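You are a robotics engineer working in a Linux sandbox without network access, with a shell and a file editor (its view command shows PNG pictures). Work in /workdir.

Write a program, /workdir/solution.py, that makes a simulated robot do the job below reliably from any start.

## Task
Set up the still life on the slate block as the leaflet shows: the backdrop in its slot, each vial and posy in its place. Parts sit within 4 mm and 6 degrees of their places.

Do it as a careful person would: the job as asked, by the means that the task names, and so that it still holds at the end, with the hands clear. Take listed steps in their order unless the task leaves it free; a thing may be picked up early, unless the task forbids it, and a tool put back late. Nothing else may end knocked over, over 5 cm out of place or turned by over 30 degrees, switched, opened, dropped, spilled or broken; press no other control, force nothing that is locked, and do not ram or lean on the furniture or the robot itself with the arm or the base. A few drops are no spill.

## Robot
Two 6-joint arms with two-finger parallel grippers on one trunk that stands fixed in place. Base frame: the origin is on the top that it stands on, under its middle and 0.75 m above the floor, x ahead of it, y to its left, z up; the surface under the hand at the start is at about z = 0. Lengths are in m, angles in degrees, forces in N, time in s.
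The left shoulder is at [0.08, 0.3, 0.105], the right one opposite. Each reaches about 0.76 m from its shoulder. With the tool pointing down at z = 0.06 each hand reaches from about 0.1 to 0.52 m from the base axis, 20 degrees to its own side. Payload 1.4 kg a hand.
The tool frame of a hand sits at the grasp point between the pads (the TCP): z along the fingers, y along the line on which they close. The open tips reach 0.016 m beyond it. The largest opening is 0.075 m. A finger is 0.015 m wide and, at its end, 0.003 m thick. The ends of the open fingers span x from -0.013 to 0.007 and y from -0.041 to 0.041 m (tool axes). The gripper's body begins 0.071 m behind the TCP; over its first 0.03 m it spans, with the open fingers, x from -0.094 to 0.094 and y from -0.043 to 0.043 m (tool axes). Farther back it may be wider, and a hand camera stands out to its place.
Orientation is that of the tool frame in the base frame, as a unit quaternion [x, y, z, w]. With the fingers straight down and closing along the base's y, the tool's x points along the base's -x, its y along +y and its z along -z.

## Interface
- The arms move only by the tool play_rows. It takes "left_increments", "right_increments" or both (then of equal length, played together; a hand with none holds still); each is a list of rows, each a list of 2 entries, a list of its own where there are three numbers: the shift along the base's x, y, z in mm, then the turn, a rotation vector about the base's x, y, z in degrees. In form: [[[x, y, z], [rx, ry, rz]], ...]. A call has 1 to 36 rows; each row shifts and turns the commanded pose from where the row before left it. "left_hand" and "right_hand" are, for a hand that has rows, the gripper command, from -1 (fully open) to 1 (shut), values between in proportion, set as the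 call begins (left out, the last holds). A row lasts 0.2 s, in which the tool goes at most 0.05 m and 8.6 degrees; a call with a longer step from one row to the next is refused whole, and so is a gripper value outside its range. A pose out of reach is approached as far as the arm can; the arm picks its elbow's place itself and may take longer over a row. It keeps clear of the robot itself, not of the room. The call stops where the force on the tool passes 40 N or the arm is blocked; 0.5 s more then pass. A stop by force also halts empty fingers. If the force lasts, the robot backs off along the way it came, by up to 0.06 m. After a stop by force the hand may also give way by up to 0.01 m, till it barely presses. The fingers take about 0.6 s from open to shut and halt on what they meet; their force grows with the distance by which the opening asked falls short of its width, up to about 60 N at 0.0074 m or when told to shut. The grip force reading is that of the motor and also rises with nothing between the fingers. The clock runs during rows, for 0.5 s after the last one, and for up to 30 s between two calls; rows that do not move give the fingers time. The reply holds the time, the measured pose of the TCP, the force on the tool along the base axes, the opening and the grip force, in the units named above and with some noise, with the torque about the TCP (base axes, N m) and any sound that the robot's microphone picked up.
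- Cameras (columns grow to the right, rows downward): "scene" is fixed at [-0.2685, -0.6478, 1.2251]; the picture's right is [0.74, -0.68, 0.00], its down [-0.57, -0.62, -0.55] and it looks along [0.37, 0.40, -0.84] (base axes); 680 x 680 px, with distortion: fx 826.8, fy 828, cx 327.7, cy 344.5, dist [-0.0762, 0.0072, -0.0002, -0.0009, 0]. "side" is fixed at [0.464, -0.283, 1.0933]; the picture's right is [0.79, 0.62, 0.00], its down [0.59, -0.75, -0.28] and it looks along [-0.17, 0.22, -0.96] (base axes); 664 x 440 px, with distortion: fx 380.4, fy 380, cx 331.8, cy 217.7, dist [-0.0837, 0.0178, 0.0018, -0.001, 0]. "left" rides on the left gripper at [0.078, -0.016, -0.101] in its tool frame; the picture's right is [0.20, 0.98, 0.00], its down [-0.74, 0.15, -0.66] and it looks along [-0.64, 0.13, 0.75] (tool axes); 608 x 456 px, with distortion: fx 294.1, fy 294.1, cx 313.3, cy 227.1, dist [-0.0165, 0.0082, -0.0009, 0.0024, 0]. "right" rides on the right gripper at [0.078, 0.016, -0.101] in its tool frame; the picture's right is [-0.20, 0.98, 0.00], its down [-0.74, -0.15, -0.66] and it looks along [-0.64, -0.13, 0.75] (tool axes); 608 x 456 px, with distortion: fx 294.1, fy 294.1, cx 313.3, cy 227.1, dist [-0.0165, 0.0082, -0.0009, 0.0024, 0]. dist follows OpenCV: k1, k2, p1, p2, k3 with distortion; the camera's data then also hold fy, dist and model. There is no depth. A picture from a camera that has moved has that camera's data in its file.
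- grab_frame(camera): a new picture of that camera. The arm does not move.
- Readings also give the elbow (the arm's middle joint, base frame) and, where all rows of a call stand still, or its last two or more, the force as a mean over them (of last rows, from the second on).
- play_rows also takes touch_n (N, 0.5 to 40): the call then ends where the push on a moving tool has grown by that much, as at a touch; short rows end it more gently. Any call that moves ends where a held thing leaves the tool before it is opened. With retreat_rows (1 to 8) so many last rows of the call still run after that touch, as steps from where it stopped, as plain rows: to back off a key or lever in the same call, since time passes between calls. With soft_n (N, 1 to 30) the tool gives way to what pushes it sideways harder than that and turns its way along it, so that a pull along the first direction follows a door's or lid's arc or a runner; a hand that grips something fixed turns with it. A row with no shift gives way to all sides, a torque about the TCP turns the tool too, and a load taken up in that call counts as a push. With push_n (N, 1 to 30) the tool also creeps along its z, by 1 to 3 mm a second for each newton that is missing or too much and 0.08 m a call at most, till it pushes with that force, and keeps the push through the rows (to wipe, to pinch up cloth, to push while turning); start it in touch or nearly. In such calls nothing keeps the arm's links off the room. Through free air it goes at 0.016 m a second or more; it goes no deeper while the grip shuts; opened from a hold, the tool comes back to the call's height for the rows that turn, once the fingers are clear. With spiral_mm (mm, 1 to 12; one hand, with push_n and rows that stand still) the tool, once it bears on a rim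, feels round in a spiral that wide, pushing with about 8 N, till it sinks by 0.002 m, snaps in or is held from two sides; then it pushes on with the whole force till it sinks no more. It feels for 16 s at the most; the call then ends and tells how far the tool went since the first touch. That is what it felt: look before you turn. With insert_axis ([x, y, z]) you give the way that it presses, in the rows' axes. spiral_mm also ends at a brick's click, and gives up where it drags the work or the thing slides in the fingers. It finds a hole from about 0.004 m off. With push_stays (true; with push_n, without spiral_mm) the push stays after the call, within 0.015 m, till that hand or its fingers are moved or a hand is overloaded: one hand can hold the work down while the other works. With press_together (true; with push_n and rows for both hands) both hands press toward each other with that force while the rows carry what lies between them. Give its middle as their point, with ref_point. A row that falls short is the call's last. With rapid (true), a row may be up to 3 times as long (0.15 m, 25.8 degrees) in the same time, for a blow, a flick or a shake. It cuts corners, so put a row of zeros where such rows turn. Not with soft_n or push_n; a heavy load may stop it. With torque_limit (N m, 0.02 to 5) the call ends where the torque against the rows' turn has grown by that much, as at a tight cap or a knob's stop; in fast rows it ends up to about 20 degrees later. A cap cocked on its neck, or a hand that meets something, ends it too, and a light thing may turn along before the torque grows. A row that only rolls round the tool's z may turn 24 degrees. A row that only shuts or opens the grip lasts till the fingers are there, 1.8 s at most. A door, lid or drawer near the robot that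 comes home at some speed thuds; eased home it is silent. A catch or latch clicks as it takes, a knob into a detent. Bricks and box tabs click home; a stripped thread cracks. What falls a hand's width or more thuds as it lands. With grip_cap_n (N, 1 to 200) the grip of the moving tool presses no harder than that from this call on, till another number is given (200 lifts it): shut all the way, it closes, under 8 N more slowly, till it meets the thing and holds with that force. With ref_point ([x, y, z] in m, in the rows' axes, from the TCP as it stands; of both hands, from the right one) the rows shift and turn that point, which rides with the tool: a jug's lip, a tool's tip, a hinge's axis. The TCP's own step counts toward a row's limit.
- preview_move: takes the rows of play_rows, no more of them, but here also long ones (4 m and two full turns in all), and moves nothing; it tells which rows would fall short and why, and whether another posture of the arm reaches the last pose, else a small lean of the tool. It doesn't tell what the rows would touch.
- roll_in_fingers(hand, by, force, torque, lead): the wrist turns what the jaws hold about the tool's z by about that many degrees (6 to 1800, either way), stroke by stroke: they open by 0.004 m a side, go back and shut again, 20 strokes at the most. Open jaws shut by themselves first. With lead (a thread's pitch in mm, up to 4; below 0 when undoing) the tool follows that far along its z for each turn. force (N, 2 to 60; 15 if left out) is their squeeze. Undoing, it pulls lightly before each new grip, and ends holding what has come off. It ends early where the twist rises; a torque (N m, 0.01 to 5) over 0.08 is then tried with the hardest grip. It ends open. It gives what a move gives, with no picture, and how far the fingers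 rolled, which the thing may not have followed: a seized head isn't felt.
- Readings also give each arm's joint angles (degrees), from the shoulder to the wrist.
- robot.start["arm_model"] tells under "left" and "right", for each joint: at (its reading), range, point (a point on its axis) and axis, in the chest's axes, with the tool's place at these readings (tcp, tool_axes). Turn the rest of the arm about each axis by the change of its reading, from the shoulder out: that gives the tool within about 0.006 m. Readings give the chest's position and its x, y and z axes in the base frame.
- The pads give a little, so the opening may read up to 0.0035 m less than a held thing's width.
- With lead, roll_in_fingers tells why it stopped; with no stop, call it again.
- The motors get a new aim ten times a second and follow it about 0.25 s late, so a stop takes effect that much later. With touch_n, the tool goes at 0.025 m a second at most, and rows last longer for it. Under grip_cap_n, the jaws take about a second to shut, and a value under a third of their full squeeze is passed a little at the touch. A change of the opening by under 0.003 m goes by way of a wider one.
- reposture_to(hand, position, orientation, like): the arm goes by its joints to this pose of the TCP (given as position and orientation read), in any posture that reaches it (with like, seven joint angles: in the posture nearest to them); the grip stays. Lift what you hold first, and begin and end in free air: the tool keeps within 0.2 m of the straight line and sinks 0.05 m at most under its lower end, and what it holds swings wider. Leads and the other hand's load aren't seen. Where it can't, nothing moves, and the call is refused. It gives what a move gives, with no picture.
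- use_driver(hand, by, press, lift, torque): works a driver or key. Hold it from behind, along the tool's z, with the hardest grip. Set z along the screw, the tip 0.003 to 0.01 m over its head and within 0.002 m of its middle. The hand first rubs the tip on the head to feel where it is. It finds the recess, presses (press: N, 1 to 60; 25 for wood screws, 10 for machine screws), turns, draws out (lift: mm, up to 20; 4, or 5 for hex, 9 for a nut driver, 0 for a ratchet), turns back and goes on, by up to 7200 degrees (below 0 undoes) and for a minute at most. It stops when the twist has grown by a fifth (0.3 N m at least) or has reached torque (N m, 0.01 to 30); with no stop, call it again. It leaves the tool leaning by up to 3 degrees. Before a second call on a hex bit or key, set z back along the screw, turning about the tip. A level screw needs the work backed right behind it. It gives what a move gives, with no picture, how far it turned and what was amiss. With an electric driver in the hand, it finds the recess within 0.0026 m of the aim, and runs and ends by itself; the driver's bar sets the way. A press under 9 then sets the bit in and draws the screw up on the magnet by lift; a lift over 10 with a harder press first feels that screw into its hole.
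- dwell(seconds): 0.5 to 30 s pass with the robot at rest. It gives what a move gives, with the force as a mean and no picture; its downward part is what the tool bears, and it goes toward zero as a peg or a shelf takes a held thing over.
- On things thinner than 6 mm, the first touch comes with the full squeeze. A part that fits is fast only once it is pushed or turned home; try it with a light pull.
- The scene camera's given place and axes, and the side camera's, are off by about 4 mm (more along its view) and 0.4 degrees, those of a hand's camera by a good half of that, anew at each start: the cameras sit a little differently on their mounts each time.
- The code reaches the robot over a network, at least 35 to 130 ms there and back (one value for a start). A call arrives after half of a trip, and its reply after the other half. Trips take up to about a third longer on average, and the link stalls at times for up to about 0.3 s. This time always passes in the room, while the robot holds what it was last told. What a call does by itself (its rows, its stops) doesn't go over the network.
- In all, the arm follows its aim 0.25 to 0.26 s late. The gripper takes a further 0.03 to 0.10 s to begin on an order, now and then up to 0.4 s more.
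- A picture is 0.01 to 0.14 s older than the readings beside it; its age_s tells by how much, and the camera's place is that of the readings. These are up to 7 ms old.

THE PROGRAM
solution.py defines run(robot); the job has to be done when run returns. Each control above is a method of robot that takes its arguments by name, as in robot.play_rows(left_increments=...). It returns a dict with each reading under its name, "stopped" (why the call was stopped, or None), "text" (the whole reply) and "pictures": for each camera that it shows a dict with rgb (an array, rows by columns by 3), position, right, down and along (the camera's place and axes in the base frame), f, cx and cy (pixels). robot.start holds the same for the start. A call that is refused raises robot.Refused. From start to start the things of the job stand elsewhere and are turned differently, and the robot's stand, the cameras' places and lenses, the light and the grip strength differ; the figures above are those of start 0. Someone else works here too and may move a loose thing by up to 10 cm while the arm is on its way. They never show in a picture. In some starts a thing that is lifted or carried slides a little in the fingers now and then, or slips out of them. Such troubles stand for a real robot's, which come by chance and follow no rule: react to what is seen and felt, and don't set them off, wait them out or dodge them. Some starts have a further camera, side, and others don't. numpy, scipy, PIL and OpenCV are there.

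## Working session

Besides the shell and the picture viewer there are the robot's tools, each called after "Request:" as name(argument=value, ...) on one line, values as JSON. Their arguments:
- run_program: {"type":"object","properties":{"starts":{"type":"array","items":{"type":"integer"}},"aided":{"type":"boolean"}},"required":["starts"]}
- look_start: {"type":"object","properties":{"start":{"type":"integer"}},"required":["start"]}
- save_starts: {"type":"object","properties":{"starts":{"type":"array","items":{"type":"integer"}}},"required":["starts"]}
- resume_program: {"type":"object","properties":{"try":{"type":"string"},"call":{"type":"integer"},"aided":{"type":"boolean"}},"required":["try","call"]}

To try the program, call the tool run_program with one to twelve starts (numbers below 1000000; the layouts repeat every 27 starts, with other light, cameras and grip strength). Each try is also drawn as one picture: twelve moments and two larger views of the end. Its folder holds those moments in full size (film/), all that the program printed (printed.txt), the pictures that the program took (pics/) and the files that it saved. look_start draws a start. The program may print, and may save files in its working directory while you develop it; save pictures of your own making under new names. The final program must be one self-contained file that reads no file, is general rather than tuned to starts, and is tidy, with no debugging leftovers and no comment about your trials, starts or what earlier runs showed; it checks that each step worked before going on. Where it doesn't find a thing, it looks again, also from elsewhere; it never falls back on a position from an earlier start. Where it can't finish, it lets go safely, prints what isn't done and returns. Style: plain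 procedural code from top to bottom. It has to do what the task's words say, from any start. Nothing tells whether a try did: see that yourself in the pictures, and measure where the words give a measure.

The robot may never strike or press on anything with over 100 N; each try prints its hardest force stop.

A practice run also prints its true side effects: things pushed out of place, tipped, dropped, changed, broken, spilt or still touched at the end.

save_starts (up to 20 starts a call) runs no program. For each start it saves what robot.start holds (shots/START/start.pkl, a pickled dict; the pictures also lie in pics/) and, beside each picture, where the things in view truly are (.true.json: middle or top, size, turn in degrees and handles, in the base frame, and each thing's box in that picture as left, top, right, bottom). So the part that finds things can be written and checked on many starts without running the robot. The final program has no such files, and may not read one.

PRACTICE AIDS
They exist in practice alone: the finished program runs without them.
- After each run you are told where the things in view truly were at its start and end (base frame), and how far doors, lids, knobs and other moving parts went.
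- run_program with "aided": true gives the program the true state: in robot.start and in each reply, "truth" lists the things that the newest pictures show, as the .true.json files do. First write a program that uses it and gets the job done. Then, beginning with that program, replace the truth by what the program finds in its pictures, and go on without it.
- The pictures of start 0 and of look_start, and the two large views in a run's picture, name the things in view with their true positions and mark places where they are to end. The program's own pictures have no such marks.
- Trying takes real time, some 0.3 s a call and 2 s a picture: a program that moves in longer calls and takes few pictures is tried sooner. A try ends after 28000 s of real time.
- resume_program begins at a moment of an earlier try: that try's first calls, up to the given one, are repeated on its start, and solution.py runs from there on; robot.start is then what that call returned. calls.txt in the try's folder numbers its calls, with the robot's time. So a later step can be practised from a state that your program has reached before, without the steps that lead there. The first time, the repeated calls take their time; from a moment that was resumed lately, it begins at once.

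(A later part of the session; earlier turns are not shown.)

```bash
cd /workdir && ls && wc -l src/* && cat src/a_kin.py src/b_cam.py
```

```text
pics
runs
shots
solution.py
src
start0
tmp
tools.py
  126 src/a_kin.py
   52 src/b_cam.py
  146 src/c_room.py
  342 src/d_see.py
  666 total
import numpy as np
import cv2
from scipy import ndimage
from scipy.optimize import least_squares
from scipy.spatial.transform import Rotation

# ---------------------------------------------------------------- frames

UP = np.array([0.0, 0.0, 1.0])


def unit(v):
    v = np.asarray(v, float)
    return v / (np.linalg.norm(v, axis=-1, keepdims=True) + 1e-12)


def turn(vector):
    return Rotation.from_rotvec(vector).as_matrix()


def turn_vector(matrix):
    return Rotation.from_matrix(matrix).as_rotvec()


def frame(rotation=np.eye(3), position=(0, 0, 0)):
    rotation, position = np.asarray(rotation, float), np.asarray(position, float)
    out = np.zeros(np.broadcast_shapes(rotation.shape[:-2], position.shape[:-1]) + (4, 4))
    out[..., :3, :3], out[..., :3, 3], out[..., 3, 3] = rotation, position, 1
    return out


def flat_frame(x, y, yaw, z=0.0):
    return frame(about(2, yaw), (x, y, z))


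def inverse(pose):
    back = np.swapaxes(pose[..., :3, :3], -1, -2)
    return frame(back, -(back @ pose[..., :3, 3:])[..., 0])


def apply(pose, points):
    return np.asarray(points, float) @ pose[:3, :3].T + pose[:3, 3]


def shifted(pose, offset):
    return frame(pose[..., :3, :3], pose[..., :3, 3] + offset)


def nudge(six):
    return frame(turn(six[3:6]), six[:3])


def about(axis, angle):
    """Rotation matrices about a coordinate axis, for any array of angles."""
    angle = np.asarray(angle, float)
    i, j = (axis + 1) % 3, (axis + 2) % 3
    out = np.zeros(angle.shape + (3, 3))
    out[..., axis, axis] = 1
    out[..., i, i] = out[..., j, j] = np.cos(angle)
    out[..., j, i] = np.sin(angle)
    out[..., i, j] = -out[..., j, i]
    return out


def yaw_of(vector):
    return np.arctan2(vector[1], vector[0])


def wrap(angle):
    return (angle + np.pi) % (2 * np.pi) - np.pi


# ---------------------------------------------------------------- arm kinematics

HANDS = ("left", "right")
OTHER = {"left": "right", "right": "left"}
FOOT = {"left": np.array([0.06, 0.3, 0.0]), "right": np.array([0.06, -0.3, 0.0])}
JOINT_SIGN = {"left": np.array([-1, 1, 1, 1, 1, -1]), "right": np.array([1, 1, 1, 1, -1, 1])}
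JOINT_AXIS = (2, 1, 1, 1, 2, 0)
LINK = np.array([[0.02, 0, 0.105], [0, 0, 0.264], [0.245, 0, 0.06], [0.074, 0, 0], [0, 0, 0], [0.1663, 0, -0.044]])
TOOL_AXES = np.array([[0, 0, 1.0], [0, 1, 0], [-1, 0, 0]])
JOINT_LOW = np.radians([-146, -88, -88, -88, -88, -118])
JOINT_HIGH = np.radians([146, 118, 85, 88, 88, 118])


def chain(hand, q):
    """Each link's rotation and origin, and the tool's pose, for joint angles q (..., 6)."""
    q = np.asarray(q, float)
    rotation, point = np.eye(3), FOOT[hand] + np.zeros(q.shape[:-1] + (3,))
    rotations, points = [], []
    for k in range(6):
        rotation = rotation @ about(JOINT_AXIS[k], q[..., k])
        rotations.append(rotation)
        points.append(point)
        point = point + rotation @ LINK[k]
    return rotations, points, frame(rotation @ TOOL_AXES, point)


def tool_pose(hand, q):
    return chain(hand, q)[2]


def joints_for(hand, pose):
    """Joint angles for tool poses (..., 4, 4) and the room left to the nearest limit (below 0: out of reach)."""
    flange = pose[..., :3, :3] @ TOOL_AXES.T
    wrist = pose[..., :3, 3] - flange @ LINK[5] - FOOT[hand]
    q1 = np.arctan2(wrist[..., 1], wrist[..., 0])
    local = about(2, -q1) @ flange
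    pitch = np.arctan2(-local[..., 2, 0], local[..., 0, 0])
    q5 = np.arcsin(np.clip(local[..., 1, 0], -1, 1))
    q6 = np.arctan2(-local[..., 1, 2], local[..., 1, 1])
    out = np.hypot(wrist[..., 0], wrist[..., 1]) - LINK[0, 0] - LINK[3, 0] * np.cos(pitch)
    high = wrist[..., 2] - LINK[0, 2] + LINK[3, 0] * np.sin(pitch)
    upper, fore = LINK[1, 2], np.linalg.norm(LINK[2])
    cosine = (out ** 2 + high ** 2 - upper ** 2 - fore ** 2) / (2 * upper * fore)
    bend = np.arccos(np.clip(cosine, -1, 1))
    q2 = np.arctan2(out, high) - np.arctan2(fore * np.sin(bend), upper + fore * np.cos(bend))
    q3 = bend - np.arctan2(LINK[2, 0], LINK[2, 2])
    q = np.stack([q1, q2, q3, wrap(pitch - q2 - q3), q5, q6], -1)
    room = np.minimum(np.minimum(q - JOINT_LOW, JOINT_HIGH - q).min(-1), (bend - 0.2) / 2)
    return q, room


def read_joints(hand, reply):
    angles = np.delete(reply[hand + "_joint angles"], 2) - np.array([0, 0, 90, 0, 90, 0])
    return np.radians(angles) * JOINT_SIGN[hand]
from a_kin import *
# ---------------------------------------------------------------- cameras

MOUNT = {"left": nudge([0.0782, -0.0162, -0.101, -0.5996, -0.4877, 1.3039]),
         "right": nudge([0.0782, 0.0162, -0.101, -0.515, -0.6322, 1.69])}


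def make_view(name, picture):
    axes = np.array([picture["right"], picture["down"], picture["along"]], float).T
    rgb = np.ascontiguousarray(picture["rgb"], np.uint8)
    return {"name": name, "rgb": rgb, "f": np.array([picture["f"], picture.get("fy", picture["f"])], float),
            "c": np.array([picture["cx"], picture["cy"]], float),
            "dist": np.array(picture.get("dist", np.zeros(5)), float),
            "read": frame(turn(turn_vector(axes)), picture["position"]),
            "pose": frame(turn(turn_vector(axes)), picture["position"])}


def pixels(view, local):
    """Pixels of points given in the camera's frame; far outside the picture for what it cannot see."""
    depth = np.maximum(local[..., 2], 1e-6)
    x, y = np.clip(local[..., 0] / depth, -20, 20), np.clip(local[..., 1] / depth, -20, 20)
    k1, k2, p1, p2, k3 = view["dist"].tolist()
    (fx, fy), (cx, cy) = view["f"].tolist(), view["c"].tolist()
    r2 = np.minimum(x * x + y * y, 2.5)
    gain = 1 + r2 * (k1 + r2 * (k2 + r2 * k3)) + 2 * (p1 * y + p2 * x)
    return np.stack([(x * gain + p2 * r2) * fx + cx, (y * gain + p1 * r2) * fy + cy], -1)


def project(view, points):
    return pixels(view, apply(inverse(view["pose"]), points))


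def rays(view, uv):
    """Unit rays through pixels, in the camera's frame."""
    matrix = np.array([[view["f"][0], 0, view["c"][0]], [0, view["f"][1], view["c"][1]], [0, 0, 1]])
    flat = cv2.undistortPoints(np.asarray(uv, float).reshape(-1, 1, 2), matrix, view["dist"])[:, 0]
    return unit(np.c_[flat, np.ones(len(flat))])


def on_level(view, uv, z):
    way = rays(view, uv) @ view["pose"][:3, :3].T
    eye = view["pose"][:3, 3]
    return eye + way * ((z - eye[2]) / np.minimum(way[:, 2:], -1e-3))


def sample(image, uv):
    """Bilinear samples of an image at pixels (..., 2); zero outside."""
    flat = np.asarray(uv, np.float32).reshape(-1, 2)
    grid = np.zeros((-(-max(len(flat), 1) // 512) * 512, 2), np.float32)
    grid[:len(flat)] = flat
    out = cv2.remap(image, grid.reshape(-1, 512, 2), None, cv2.INTER_LINEAR)
    return out.reshape((-1,) + image.shape[2:])[:len(flat)].reshape(np.shape(uv)[:-1] + image.shape[2:])
```

```bash
cd /workdir && cat src/c_room.py src/d_see.py
```

```text
from a_kin import *
from b_cam import *
# ---------------------------------------------------------------- the parts and their places

BLOCK_HALF = np.array([0.11, 0.043])
BLOCK_TOP, BLOCK_FLOOR = 0.03, 0.01
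HOLE_PITCH, HOLE_Y, HOLE_RADIUS = 0.065, -0.018, 0.01012
SLOT_Y, SLOT_HALF = 0.031, np.array([0.0908, 0.0018])
BOARD_HALF, BOARD_HEIGHT, BOARD_THICK = 0.09, 0.22, 0.003
VIAL_RADIUS, BORE_RADIUS = 0.01, 0.0073
VIAL_HEIGHT = {"blue": 0.072, "orange": 0.088, "green": 0.056}
STEM_RADIUS = 0.0055
TABLE_HALF = np.array([0.6, 0.4])

# The leaflet, seen with the backdrop behind: from the left, yellow in blue, teal in orange, pink in green.
COLUMN = {"blue": -1, "orange": 0, "green": 1, "yellow": -1, "teal": 0, "pink": 1}
VIALS, POSIES = ("blue", "orange", "green"), ("yellow", "teal", "pink")
VIAL_OF = dict(zip(POSIES, VIALS))


def kind_of(name):
    return "vial" if name in VIALS else "posy" if name in POSIES else name


def place_of(name, block):
    """Where a part's frame (at its foot, z along it) is to end."""
    if name == "board":
        return block @ frame(position=(0, SLOT_Y, BLOCK_FLOOR))
    return block @ frame(position=(COLUMN[name] * HOLE_PITCH, HOLE_Y, BLOCK_FLOOR + 0.003 * (name in POSIES)))


def mouth_height(name):
    return BLOCK_FLOOR + VIAL_HEIGHT[VIAL_OF[name]] if name in POSIES else BLOCK_TOP


# ---------------------------------------------------------------- room for the arm

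FINGER_BALLS = 0.001 * np.array([(x, y, z, r) for z, y, r, row in (
    (13, 1.5, 3.5, (0,)), (6, 2, 3.5, (1, -5)), (-2, 2.5, 4, (1, -5, -11)), (-11, 3.5, 5, (0, -10, -20)),
    (-21, 6.5, 7.5, (-2, -15, -28)), (-34, 10, 10.5, (-5, -22, -40)), (-50, 12, 13, (-7, -30, -55)),
    (-61, 12, 13, (-60, -81)), (-72, 11, 13, (-8, -44, -80))) for x in row])
PALM_BALLS = 0.001 * np.array(
    [(x, y, -78, 13) for x in (-8, -26, -44, -62, -80) for y in (-31, 31)]
    + [(x, y, -78, 13) for x in (-8, -80) for y in (-10, 10)]
    + [(-76, y, -100, 17) for y in (-9, 9)] + [(-12, y, -92, 12) for y in (-26, 0, 26)]
    + [(-44, 0, z, 31) for z in (-100, -122, -144, -166)]
    + [(x, 0, -118, 14) for x in (0, 20, 40, 60)])
ARM_BALLS = ((2, [(0, 0, 0, 0.055)] + [(x, 0, 0.06, 0.036) for x in (0.04, 0.08, 0.12, 0.16, 0.2)]),
             (3, [(0, 0, 0, 0.044), (0.03, 0, 0.01, 0.036), (0.072, 0, 0.055, 0.035), (0.072, 0, 0.08, 0.036)]))


def slab(pose, centre, half, rounding=0.0):
    """An obstacle: a box grown by a radius."""
    pose = pose @ frame(position=centre)
    span = np.abs(pose[:3, :3]) @ half + rounding
    return pose[:3, :3], pose[:3, 3], np.asarray(half, float), rounding, span


def rod(a, b, radius):
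    along = unit(np.subtract(b, a))
    side = unit(np.cross(along, [0.36, 0.8, 0.48]))
    pose = frame(np.array([side, np.cross(along, side), along]).T, np.add(a, b) / 2)
    return slab(pose, (0, 0, 0), (0, 0, np.linalg.norm(np.subtract(b, a)) / 2), radius)


def solids(name, pose):
    kind = kind_of(name)
    if kind == "vial":
        return [slab(pose, (0, 0, VIAL_HEIGHT[name] / 2), (0.004, 0.004, VIAL_HEIGHT[name] / 2 - 0.005), 0.006)]
    if kind == "posy":
        return [slab(pose, (0, 0, 0.075), (0, 0, 0.07), 0.008), slab(pose, (0, 0, 0.175), (0, 0, 0.02), 0.027)]
    if kind == "leaflet":
        return [slab(pose @ frame(about(0, -0.505), (0, -0.023, 0.1325)), (0, 0.02, 0), (0.21, 0.02, 0.151), 0.004),
                slab(pose, (0, 0.05, 0.07), (0.21, 0.047, 0.07), 0.004)]
    if kind == "table":
        return [slab(pose, (0, 0.91, 1), (2, 0.5, 1.5)), slab(pose, (1.25, 0, 1), (0.5, 2, 1.5)),
                slab(pose, (-1.18, 0, 0), (0.5, 0.5, 0.28))]
    centre, half = {"block": ((0, 0, 0.015), (0.11, 0.043, 0.015)), "board": ((0, 0, 0.11), (0.09, 0.002, 0.11)),
                    "holder": ((0, 0, 0.013), (0.04, 0.03, 0.013)), "rest": ((0, 0, 0.007), (0.012, 0.1, 0.0075))}[kind]
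    return [slab(pose, centre, half)]


def part_balls(name):
    """Balls that cover a carried part, in its own frame."""
    if name in VIALS:
        return np.array([(0, 0, z, 0.011) for z in np.linspace(0.009, VIAL_HEIGHT[name] - 0.009, 6)])
    if name in POSIES:
        return np.array([(0, 0, z, 0.007) for z in np.arange(0.005, 0.135, 0.012)]
                        + [(0, 0, z, 0.023) for z in (0.155, 0.173, 0.191)])
    return np.array([(x, 0, z, 0.004) for x in np.linspace(-0.087, 0.087, 11) for z in np.linspace(0.003, 0.217, 12)
                     if abs(x) > 0.08 or z < 0.01 or z > 0.21 or abs(abs(x) - 0.035) < 0.005])


def body_solids(hand, other_q):
    """The trunk, both arms' feet and the other arm."""
    rotations, points, tool = chain(OTHER[hand], other_q)
    return [rod((0, 0, 0), (0, 0, 0.06), 0.057), rod((-0.01, 0, 0.11), (-0.161, 0, 0.544), 0.03),
            rod((-0.161, 0, 0.56), (-0.113, 0, 0.669), 0.08),
            rod(FOOT[hand], FOOT[hand] + [0, 0, 0.1], 0.06), rod(points[0], points[1], 0.06),
            rod(points[1], points[2], 0.056), rod(points[2] + rotations[2] @ [0.03, 0, 0.06], points[3], 0.046),
            rod(points[4], points[4] + rotations[3] @ [0, 0, 0.08], 0.04),
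            rod(points[3], apply(tool, (-0.044, 0, -0.1)), 0.046),
            slab(tool, (-0.044, 0, -0.07), (0.046, 0.06, 0.03), 0.004),
            slab(tool, (-0.02, 0, -0.014), (0.024, 0.045, 0.028), 0.004),
            rod(apply(tool, (0, 0, -0.12)), apply(tool, (0.083, 0, -0.107)), 0.034)]


def arm_balls(hand, q, width, load):
    rotations, points, tool = chain(hand, q)
    finger = FINGER_BALLS + [0, width / 2, 0, 0]
    camera = np.r_[apply(MOUNT[hand], (0, 0, -0.007)), 0.018]
    balls = np.vstack([finger, finger * [1, -1, 1, 1], PALM_BALLS, camera, load])
    centres = [balls[:, :3] @ np.swapaxes(tool[:, :3, :3], 1, 2) + tool[:, None, :3, 3]]
    radii = [balls[:, 3]]
    for k, link in ARM_BALLS:
        link = np.array(link)
        centres.append(link[:, :3] @ np.swapaxes(rotations[k], 1, 2) + points[k][:, None])
        radii.append(link[:, 3])
    return np.concatenate(centres, 1), np.concatenate(radii), len(balls), points


def gap_to_rod(centres, a, b):
    along, offset = (b - a)[:, None], centres - a[:, None]
    share = np.clip((offset * along).sum(-1) / (along * along).sum(-1), 0, 1)
    return np.linalg.norm(offset - share[..., None] * along, axis=-1)


def clearance(hand, q, obstacles, width, load=np.zeros((0, 4)), limit=0.04):
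    """For each posture, the least gap between the arm with its load and the room, up to a limit."""
    centres, radii, in_hand, points = arm_balls(hand, np.atleast_2d(q), width, load)
    gaps = np.minimum(centres[..., 2] - radii + 0.008 * (radii < 0.0036), limit)
    some = np.r_[0:in_hand - len(load):3, in_hand - len(load) - 1:in_hand]
    own = (gap_to_rod(centres[:, some], points[1], points[2]) - radii[some] - 0.045).min(1)
    some = np.r_[in_hand - len(load) - 1:in_hand]
    own = np.minimum(own, (gap_to_rod(centres[:, some], centres[:, in_hand + 1], points[3]) - radii[some] - 0.035).min(1))
    flat, flat_gaps = centres.reshape(-1, 3), gaps.reshape(-1)
    x, y, z = np.ascontiguousarray(flat.T, np.float32)
    reach = np.tile(radii + limit, len(centres)).astype(np.float32)
    for rotation, centre, half, rounding, span in obstacles:
        (cx, cy, cz), (sx, sy, sz) = centre.tolist(), span.tolist()
        near = np.flatnonzero(np.maximum(np.maximum(abs(x - cx) - sx, abs(y - cy) - sy), abs(z - cz) - sz) < reach)
        if len(near):
            beyond = np.maximum(np.abs((flat[near] - centre) @ rotation) - half, 0)
            gap = np.sqrt(np.einsum("ij,ij->i", beyond, beyond)) - rounding - reach[near] + limit
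            flat_gaps[near] = np.minimum(flat_gaps[near], gap)
    return np.minimum(flat_gaps.reshape(gaps.shape).min(1), own)
from c_room import *
# ---------------------------------------------------------------- what the pictures show

RANDOM = np.random.default_rng(0)

# Colour classes as (hue, half range, least saturation), and contrasts as weights on log red, green and blue.
HUES = {"blue": (221, 20, 0.3), "green": (108, 28, 0.33), "orange": (19, 8, 0.55), "teal": (172, 20, 0.35),
        "pink": (346, 13, 0.42), "yellow": (42, 9, 0.66), "straw": (36, 12, 0.44), "wood": (31, 7, 0.44)}
CONTRASTS = {"dark": (-1, -1, -1), "light": (1.4, 1.4, 1.4), "pale": (-8, 0, 8), "warm": (3.3, 0, -3.3),
             "paper": (-1, 0, 5), "bluer": (-3.3, 0, 3.3), "greener": (-6, 6, 0), "redder": (5, -5, 0),
             "any": (0, 0, 0)}
GLASS = {"blue": "bluer", "green": "greener", "orange": "redder"}
FINGER_HULL = 0.001 * np.array([(3, 0, 16), (-3, 0, 16), (3, 3, 16), (-3, 3, 16), (4, 0, -60), (4, 24, -42),
                                (4, 24, -85), (-60, 0, -40), (-92, 0, -50), (-92, 24, -85)])


def smooth(view):
    if "smooth" not in view:
        view["smooth"] = cv2.GaussianBlur(view["rgb"].astype(np.float32), (0, 0), 0.7)
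    return view["smooth"]


def feature(rgb, key):
    """A colour class (0 to 1) or a contrast (about 1 across a clear edge) of colours (n, m, 3)."""
    if key in CONTRASTS:
        return np.log(rgb + 12) @ np.array(CONTRASTS[key], np.float32)
    hue, spread, least = HUES[key]
    hsv = cv2.cvtColor(rgb.astype(np.float32) / 255, cv2.COLOR_RGB2HSV)
    return (np.clip((spread - abs((hsv[..., 0] - hue + 180) % 360 - 180)) / 4 + 0.5, 0, 1)
            * np.clip((hsv[..., 1] - least) / 0.12 + 0.5, 0, 1) * np.clip(hsv[..., 2] / 0.08 - 1, 0, 1))


def feature_map(view, key):
    if key not in view:
        view[key] = feature(smooth(view), key)
    return view[key]


def corners(x, y, z):
    return np.array([(a, b, c) for a in x for b in y for c in z], float)


def mask_robot(view, joints, widths):
    """Marks the pixels that the robot does not cover."""
    hidden = np.zeros(view["rgb"].shape[:2], np.uint8)
    balls = [np.c_[np.linspace(a, b, count), np.full(count, radius)] for a, b, radius, count in (
        ((0, 0, 0.02), (0, 0, 0.06), 0.05, 2), ((-0.01, 0, 0.11), (-0.161, 0, 0.544), 0.018, 30),
        ((-0.161, 0, 0.544), (-0.161, 0, 0.7), 0.02, 8), ((-0.113, -0.025, 0.669), (-0.113, 0.025, 0.669), 0.05, 2))]
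    for hand in HANDS:
        if hand == view["name"]:
            half = widths[hand] / 2
            finger = FINGER_HULL + [0, half, 0]
            for hull in (finger, finger * [1, -1, 1], corners((-0.09, 0.004), (-0.043, 0.043), (-0.1, -0.066)),
                         corners((-0.02, 0.004), (-half, 0.04 - half), (-0.07, -0.058))):
                outline = pixels(view, apply(inverse(view["mount"]), hull)).astype(np.int32)
                cv2.fillConvexPoly(hidden, cv2.convexHull(outline), 1)
        else:
            centres, radii, _, points = arm_balls(hand, joints[hand][None], widths[hand], np.zeros((0, 4)))
            balls += [np.c_[centres[0], radii], np.c_[np.linspace(points[1][0], points[2][0], 9), np.full(9, 0.042)],
                      [np.r_[FOOT[hand] + [0, 0, 0.05], 0.05]]]
    balls = np.vstack(balls)
    local = apply(inverse(view["pose"]), balls[:, :3])
    for uv, point, radius in zip(pixels(view, local), local, balls[:, 3]):
        if point[2] > 0.5 * np.linalg.norm(point):
            size = view["f"][0] * (radius + 0.006) * np.linalg.norm(point) / point[2] ** 2
            cv2.circle(hidden, (int(uv[0]), int(uv[1])), int(size), 1, -1)
    hidden[[0, -1]], hidden[:, [0, -1]] = 1, 1
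    view["free"] = 1 - cv2.dilate(hidden, np.ones((5, 5), np.uint8))


# An outline is a list of strokes: points, outward normals, tangents, how deep the inside is, and its feature.

def stroke(a, b, normal, count, key, depth=1.0):
    share = (np.arange(count)[:, None] + 0.5) / count
    return (np.array(a) * (1 - share) + np.array(b) * share, np.tile(np.array(normal, float), (count, 1)),
            np.tile(unit(np.subtract(b, a)), (count, 1)), depth, key)


def ring(centre, radius, count, key):
    angle = np.arange(count) * 2 * np.pi / count
    normal = np.c_[np.cos(angle), np.sin(angle), 0 * angle]
    return centre + radius * normal, normal, np.cross(UP, normal), radius, key


def rectangle(centre, u, v, counts, key):
    centre, u, v = np.array(centre), np.array(u), np.array(v)
    return [stroke(centre + s * b - a, centre + s * b + a, s * unit(b), count, key, np.linalg.norm(b))
            for a, b, count in ((u, v, counts[0]), (v, u, counts[1])) for s in (-1, 1)]


def flanks(radius, low, high, count, key):
    """Both sides of a round thing that is seen from along -y."""
    return [stroke((s * radius, 0, low), (s * radius, 0, high), (s, 0, 0), count, key, radius) for s in (-1, 1)]


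def cap(z, way, key, half=0.003, count=1, y=0.0):
    return stroke((-half, y, z), (half, y, z), (0, 0, way), count, key)


def hole_rings(count):
    return [ring(np.array([k * HOLE_PITCH, HOLE_Y, BLOCK_TOP]), HOLE_RADIUS, count, "dark") for k in (-1, 0, 1)]


def rough_outline(name):
    kind = kind_of(name)
    if kind == "vial":
        return flanks(0.009, 0.003, VIAL_HEIGHT[name] - 0.006, 4, name) + [
            cap(-0.002, -1, name), cap(VIAL_HEIGHT[name], 1, name)]
    if kind == "posy":
        return flanks(0.017, 0.15, 0.195, 4, name) + flanks(0.005, 0.0, 0.12, 6, "straw") + [
            cap(0, -1, "straw"), cap(0.2, 1, name, 0.008, 2)]
    if kind == "block":
        return (rectangle((0, 0, BLOCK_TOP), (BLOCK_HALF[0], 0, 0), (0, BLOCK_HALF[1], 0), (5, 2), "pale") + hole_rings(4)
                + rectangle((0, SLOT_Y, BLOCK_TOP), (SLOT_HALF[0], 0, 0), (0, SLOT_HALF[1], 0), (5, 1), "dark")[:1])
    if kind == "board":
        return rectangle((0, 0, BOARD_HEIGHT / 2), (BOARD_HALF, 0, 0), (0, 0, BOARD_HEIGHT / 2), (6, 6), "pale")[1:] + [
            stroke((s * 0.05, 0, 0), (s * 0.09, 0, 0), (0, 0, -1), 1, "pale") for s in (-1, 1)] + [
            stroke((-0.04, s * 0.032, 0.003), (0.04, s * 0.032, 0.003), (0, s * 0.8, -0.6), 3, "wood") for s in (-1, 1)]
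    if kind == "leaflet":
        return rectangle((0, -0.023, 0.1325), (0.21, 0, 0), (0, 0.0735, 0.1325), (8, 6), "paper")
    if kind == "table":
        return rectangle((0, 0, 0), (TABLE_HALF[0] - 0.008, 0, 0), (0, TABLE_HALF[1] - 0.008, 0), (18, 10), "light")
    return rectangle((0, 0, 0.012), (0.013, 0, 0), (0, 0.1, 0), (1, 6), "wood")


def facing(poses, eye):
    """The turn about a round thing's own axis that has it seen from along -y."""
    local = np.einsum("...ij,...i->...j", poses[..., :3, :3], eye - poses[..., :3, 3])
    return about(2, np.arctan2(local[..., 0], -local[..., 1]))


def fine_outline(name, pose, eye):
    local = apply(inverse(pose), eye)
    strokes = []
    if name == "block":
        strokes = hole_rings(24) + rectangle((0, SLOT_Y, BLOCK_TOP), (SLOT_HALF[0], 0, 0), (0, SLOT_HALF[1], 0), (24, 2), "dark")
        for points, normal, tangent, depth, _ in rectangle(
                (0, 0, BLOCK_TOP), (BLOCK_HALF[0], 0, 0), (0, BLOCK_HALF[1], 0), (24, 12), ""):
            side_seen = unit(local - points.mean(0)) @ normal[0]
            if side_seen < -0.01:
                strokes.append((points, normal, tangent, depth, "dark"))
            elif side_seen > 0.5 * np.linalg.norm(local):
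                strokes += [(points, normal, tangent, depth, "any"), (points * [1, 1, 0], 0 * normal - UP, tangent, depth, "dark")]
        return strokes
    if name == "board":
        near = np.array([0, np.sign(local[1]) * BOARD_THICK / 2, 0])
        for points, normal, tangent, depth, key in rectangle(
                (0, 0, BOARD_HEIGHT / 2), (BOARD_HALF, 0, 0), (0, 0, BOARD_HEIGHT / 2), (40, 40), "any"):
            rim_seen = unit(local - points.mean(0)) @ normal[0]
            if rim_seen > 0:
                strokes.append((points - near, normal, tangent, depth, key))
            if rim_seen < 0 or rim_seen > 3.5 * np.linalg.norm(local - points.mean(0)):
                strokes.append((points + near, normal, tangent, depth, key))
        return strokes
    if name in VIALS:
        top = np.array([0, 0, VIAL_HEIGHT[name]])
        steep = unit(local - top)[2]
        if steep > 0.2:
            strokes += [ring(top, BORE_RADIUS, 24, "dark"), ring(top, VIAL_RADIUS, 24, "light")]
        round_parts = [(VIAL_RADIUS, 0.004, top[2] - 0.004, 16, GLASS[name])]
        points, normal, tangent, depth, key = ring(np.zeros(3), VIAL_RADIUS, 24, GLASS[name])
        front = normal[:, 1] * np.sign(local[2]) < -0.45
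        strokes.append((points[front], normal[front] - UP, tangent[front], depth, key))
    else:
        round_parts = [(0.005, 0.018, 0.09, 20, "warm"), (0.0058, 0.007, 0.014, 3, "warm"), (0.0058, 0.094, 0.115, 8, "warm")]
        steep = unit(local)[2]
        strokes.append(cap(0, -1, "warm", 0.003, 5, -0.004 * np.sign(steep)))
    away = np.hypot(local[0], local[1])
    for radius, low, high, count, key in round_parts:
        if away > 3 * radius:
            strokes += [(points * [np.sqrt(1 - (radius / away) ** 2), 1, 1] - [0, radius ** 2 / away, 0], *rest)
                        for points, *rest in flanks(radius, low, high, count, key)]
    spin = facing(pose, eye).T
    return [(points @ spin, normal @ spin, tangent @ spin, depth, key) for points, normal, tangent, depth, key in strokes]


def match(views, name, poses, gap):
    """How well each pose's outline parts the thing's colour from its surroundings, and how much of it is in view."""
    strokes = rough_outline(name)
    count = sum(len(s[0]) for s in strokes)
    total, seen = np.zeros(len(poses)), np.zeros(len(poses))
    for view in views:
        rotation = poses[:, :3, :3]
        if name in COLUMN:
            rotation = rotation @ facing(poses, view["pose"][:3, 3])
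        rotation = (np.swapaxes(rotation, 1, 2) @ view["pose"][:3, :3]).astype(np.float32)
        origin = apply(inverse(view["pose"]), poses[:, None, :3, 3]).astype(np.float32)
        for points, normal, _, depth, key in strokes:
            probes = np.vstack([points - normal * min(gap, depth), points + normal * gap]).astype(np.float32)
            uv = pixels(view, probes @ rotation + origin).reshape(len(poses), 2, -1, 2)
            value, free = sample(feature_map(view, key), uv), sample(view["free"], uv)
            free = free[:, 0] * free[:, 1]
            total += (np.clip(value[:, 0] - value[:, 1], -0.5, 1) * free).sum(1)
            seen += free.sum(1)
    return total / (seen + 0.6 * count), seen / count


def nudges(six):
    return frame(Rotation.from_rotvec(six[:, 3:]).as_matrix(), six[:, :3])


def search(views, name, poses, spread, hinge=np.eye(4), gap=0.012):
    """The pose that matches best, starting from these and varying them about the hinge in ever finer steps."""
    score = np.concatenate([match(views, name, poses[k:k + 20000], gap)[0] for k in range(0, len(poses), 20000)])
    spread = np.array(spread, float)
    for keep in (60, 20, 6, 2, 1):
        poses = poses[np.argsort(-score)[:keep]]
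        steps = RANDOM.uniform(-1, 1, (max(60, 600 // len(poses)), 6)) * spread
        steps[0] = 0
        trials = poses[:, None] @ (hinge @ nudges(steps) @ inverse(hinge))
        gap, spread = max(0.7 * gap, 0.004), 0.55 * spread
        score = match(views, name, trials.reshape(-1, 4, 4), gap)[0].reshape(len(poses), -1)
        poses, score = trials[np.arange(len(poses)), score.argmax(1)], score.max(1)
    return poses[0], score[0]


def lying(pose, height, back, slope=0.0):
    """The frame of a long part that lies along a level pose's x, with its foot so far back."""
    return pose @ frame(about(1, np.pi / 2 - slope), (0, 0, height)) @ frame(position=(0, 0, -back))


def level_poses(places, yaws, z=0.0):
    places = np.c_[places[:, :2], np.full(len(places), z)]
    return frame(about(2, np.radians(yaws))[None], places[:, None]).reshape(-1, 4, 4)


def grid(x, y, step):
    return np.stack(np.meshgrid(np.arange(*x, step), np.arange(*y, step), [0.0]), -1).reshape(-1, 3)


def on_table(table, points, margin=0.0):
    return (abs(apply(inverse(table), points)[..., :2]) < TABLE_HALF - margin).all(-1)


def coloured_places(views, key, table, z, count):
    """The spots at this height over the table that most look like the colour."""
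    places = apply(table, grid((-0.59, 0.59), (-0.39, 0.39), 0.006)) + z * UP
    total, seen = 0.0, 0.5
    for view in views:
        uv = project(view, places)
        free = sample(view["free"], uv)
        total, seen = total + sample(feature_map(view, key), uv) * free, seen + free
    return places[np.argsort(-total / seen)[:count]]


def find_table(views):
    poses = level_poses(grid((0.0, 0.5), (-0.4, 0.4), 0.02), np.arange(-150, -29, 2.5))
    feet = np.einsum("nij,nki->nkj", poses[:, :2, :2], np.array([[0.06, 0.3], [0.06, -0.3], [0, 0]]) - poses[:, None, :2, 3])
    poses = poses[(abs(feet) < TABLE_HALF).all((1, 2))]
    return search(views, "table", poses, (0.015, 0.015, 0, 0, 0, 0.025), gap=0.025)


def find_anywhere(views, name, table):
    """The best match for a thing as it stands or lies anywhere on the table."""
    if name == "leaflet":
        poses = table @ level_poses(grid((-0.45, 0.45), (-0.1, 0.33), 0.02), np.arange(-30, 31, 5))
        return search(views, name, poses, (0.015, 0.015, 0, 0, 0, 0.06), gap=0.025)
    if name == "block":
        places = apply(table, grid((-0.55, 0.55), (-0.35, 0.35), 0.012)) + BLOCK_TOP * UP
        view, uv = views[0], project(views[0], places)
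        free = sample(view["free"], uv) > 0
        slate = (sample(feature_map(view, "pale"), uv) + 0.3 * sample(feature_map(view, "dark"), uv))[free]
        if not free.any():
            return np.eye(4), 0.0
        places = places[free][np.argsort(-slate)[:max(400, free.sum() // 4)]]
        return search(views, name, level_poses(places, np.arange(0, 360, 8)), (0.008, 0.008, 0, 0, 0, 0.08))
    if name == "board":
        places = coloured_places(views, "wood", table, 0.015, 700)
        places = np.unique(np.round((places[:, None] + grid((-0.03, 0.04), (-0.03, 0.04), 0.01)).reshape(-1, 3) / 0.012), axis=0)
        return search(views, name, level_poses(places * 0.012, np.arange(0, 180, 7.5), 0.006), (0.008, 0.008, 0, 0.01, 0, 0.08), gap=0.015)
    if name == "rest":
        poses = level_poses(coloured_places(views, "wood", table, 0.014, 600), np.arange(0, 180, 5))
        return search(views, name, poses, (0.005, 0.008, 0, 0, 0, 0.05))
    if name in VIALS:
        poses = level_poses(coloured_places(views, name, table, VIAL_HEIGHT[name] / 2, 400), [0])
        return search(views, name, poses, (0.005, 0.005, 0, 0, 0, 0))
    poses = lying(level_poses(coloured_places(views, name, table, 0.022, 120), np.arange(0, 360, 3)), 0.02, 0.175)
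    return search(views, name, poses, (0, 0.005, 0.008, 0.04, 0, 0), frame(position=(0, 0, 0.12)))


def in_sight(eye, points, blockers):
    """Which points no obstacle hides from the eye."""
    clear = np.ones(np.broadcast_shapes(np.shape(eye), np.shape(points))[:-1], bool)
    for rotation, centre, half, rounding, _ in blockers:
        start, way = (eye - centre) @ rotation, (points - eye) @ rotation + 1e-12
        a, b = (-half - rounding - start) / way, (half + rounding - start) / way
        enter, leave = np.minimum(a, b).max(-1), np.maximum(a, b).min(-1)
        clear &= (enter > leave) | (enter > 0.995) | (leave < 0)
    return clear


def trace(view, to_camera, strokes, reach):
    """For each point of an outline, the nearest fitting edge in the picture: its pixel, its normal, seen, found."""
    points, normal, tangent = (np.vstack([s[k] for s in strokes]) for k in range(3))
    weights = np.vstack([np.tile(CONTRASTS[s[4]], (len(s[0]), 1)) for s in strokes])
    uv = pixels(view, apply(to_camera, points))
    along = unit(pixels(view, apply(to_camera, points + 1e-4 * tangent)) - uv)
    across = np.c_[-along[:, 1], along[:, 0]]
    across *= np.where(((pixels(view, apply(to_camera, points + 1e-4 * normal)) - uv) * across).sum(1) < 0, -1, 1)[:, None]
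    steps = np.arange(-reach - 1.5, reach + 1.6, 0.5)
    line = uv[:, None] + across[:, None] * steps[:, None]
    rgb = sum(sample(smooth(view), line + k * along[:, None]) for k in (-1, 0, 1)) / 3
    slope = np.linalg.norm(rgb[:, 2:] - rgb[:, :-2], axis=2)
    before, here, after = slope[:, 1:-3], slope[:, 2:-2], slope[:, 3:-1]
    tone = np.einsum("nsc,nc->ns", np.log(rgb + 12), weights)
    contrast = np.minimum(tone[:, :-6] - tone[:, 6:] + ~weights.any(1)[:, None], 1)
    merit = ((here >= before) & (here > after) & (here > 5) & (contrast > 0.15)) * contrast * np.minimum(here / 14, 1)
    merit = merit * np.exp(-(steps[3:-3] / reach) ** 2)
    pick = (np.arange(len(uv)), merit.argmax(1))
    offset = steps[3:-3][pick[1]] + 0.25 * (before - after)[pick] / np.minimum((before - 2 * here + after)[pick], -1e-6)
    seen = sample(view["free"], line).min(1) > 0
    return points, uv + across * offset[:, None], across, seen, seen & (merit[pick] > 0)


def fit(views, name, pose, sigma, hinge=np.eye(4), blockers=(), reaches=(5, 3, 2, 2), start=None):
    """Fits a thing's outline to the edges, within about sigma of the pose (shift and turn about the hinge)."""
    sigma = np.maximum(sigma, 1e-7)
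    offset = inverse(hinge) @ inverse(pose) @ (pose if start is None else start) @ hinge
    x = np.r_[offset[:3, 3], turn_vector(offset[:3, :3])]
    ahead, behind = pose @ hinge, inverse(hinge)
    for reach in reaches:
        now, traced, visible = ahead @ nudge(x) @ behind, [], 0
        for view in views:
            eye, back = view["pose"][:3, 3], inverse(view["pose"])
            points, uv, across, seen, found = trace(view, back @ now, fine_outline(name, now, eye), reach)
            clear = in_sight(eye, apply(now, points), blockers)
            visible += (seen & clear).sum()
            traced.append((view, back @ ahead, apply(behind, points[found & clear]), uv[found & clear], across[found & clear]))

        def misses(six):
            return np.concatenate([((pixels(view, apply(to_camera @ nudge(six), points)) - uv) * across).sum(1)
                                   for view, to_camera, points, uv, across in traced])

        slopes = np.array([(misses(x + step) - misses(x)) / 1e-6 for step in 1e-6 * np.eye(6)]).T
        for softness in (0.5, 0.35, 0.25, 0.25):
            miss = misses(x)
            weight = 1.5 / (1 + (miss / (softness * reach)) ** 2)
            information = slopes.T @ (slopes * weight[:, None])
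            x = x - np.linalg.solve(information + np.diag(sigma ** -2), slopes.T @ (weight * miss) + x / sigma ** 2)
    hits = int((abs(misses(x)) < 0.9).sum())
    return {"pose": ahead @ nudge(x) @ behind, "offset": x, "hits": hits, "visible": int(visible),
            "share": hits / max(visible, 1), "information": information}
```

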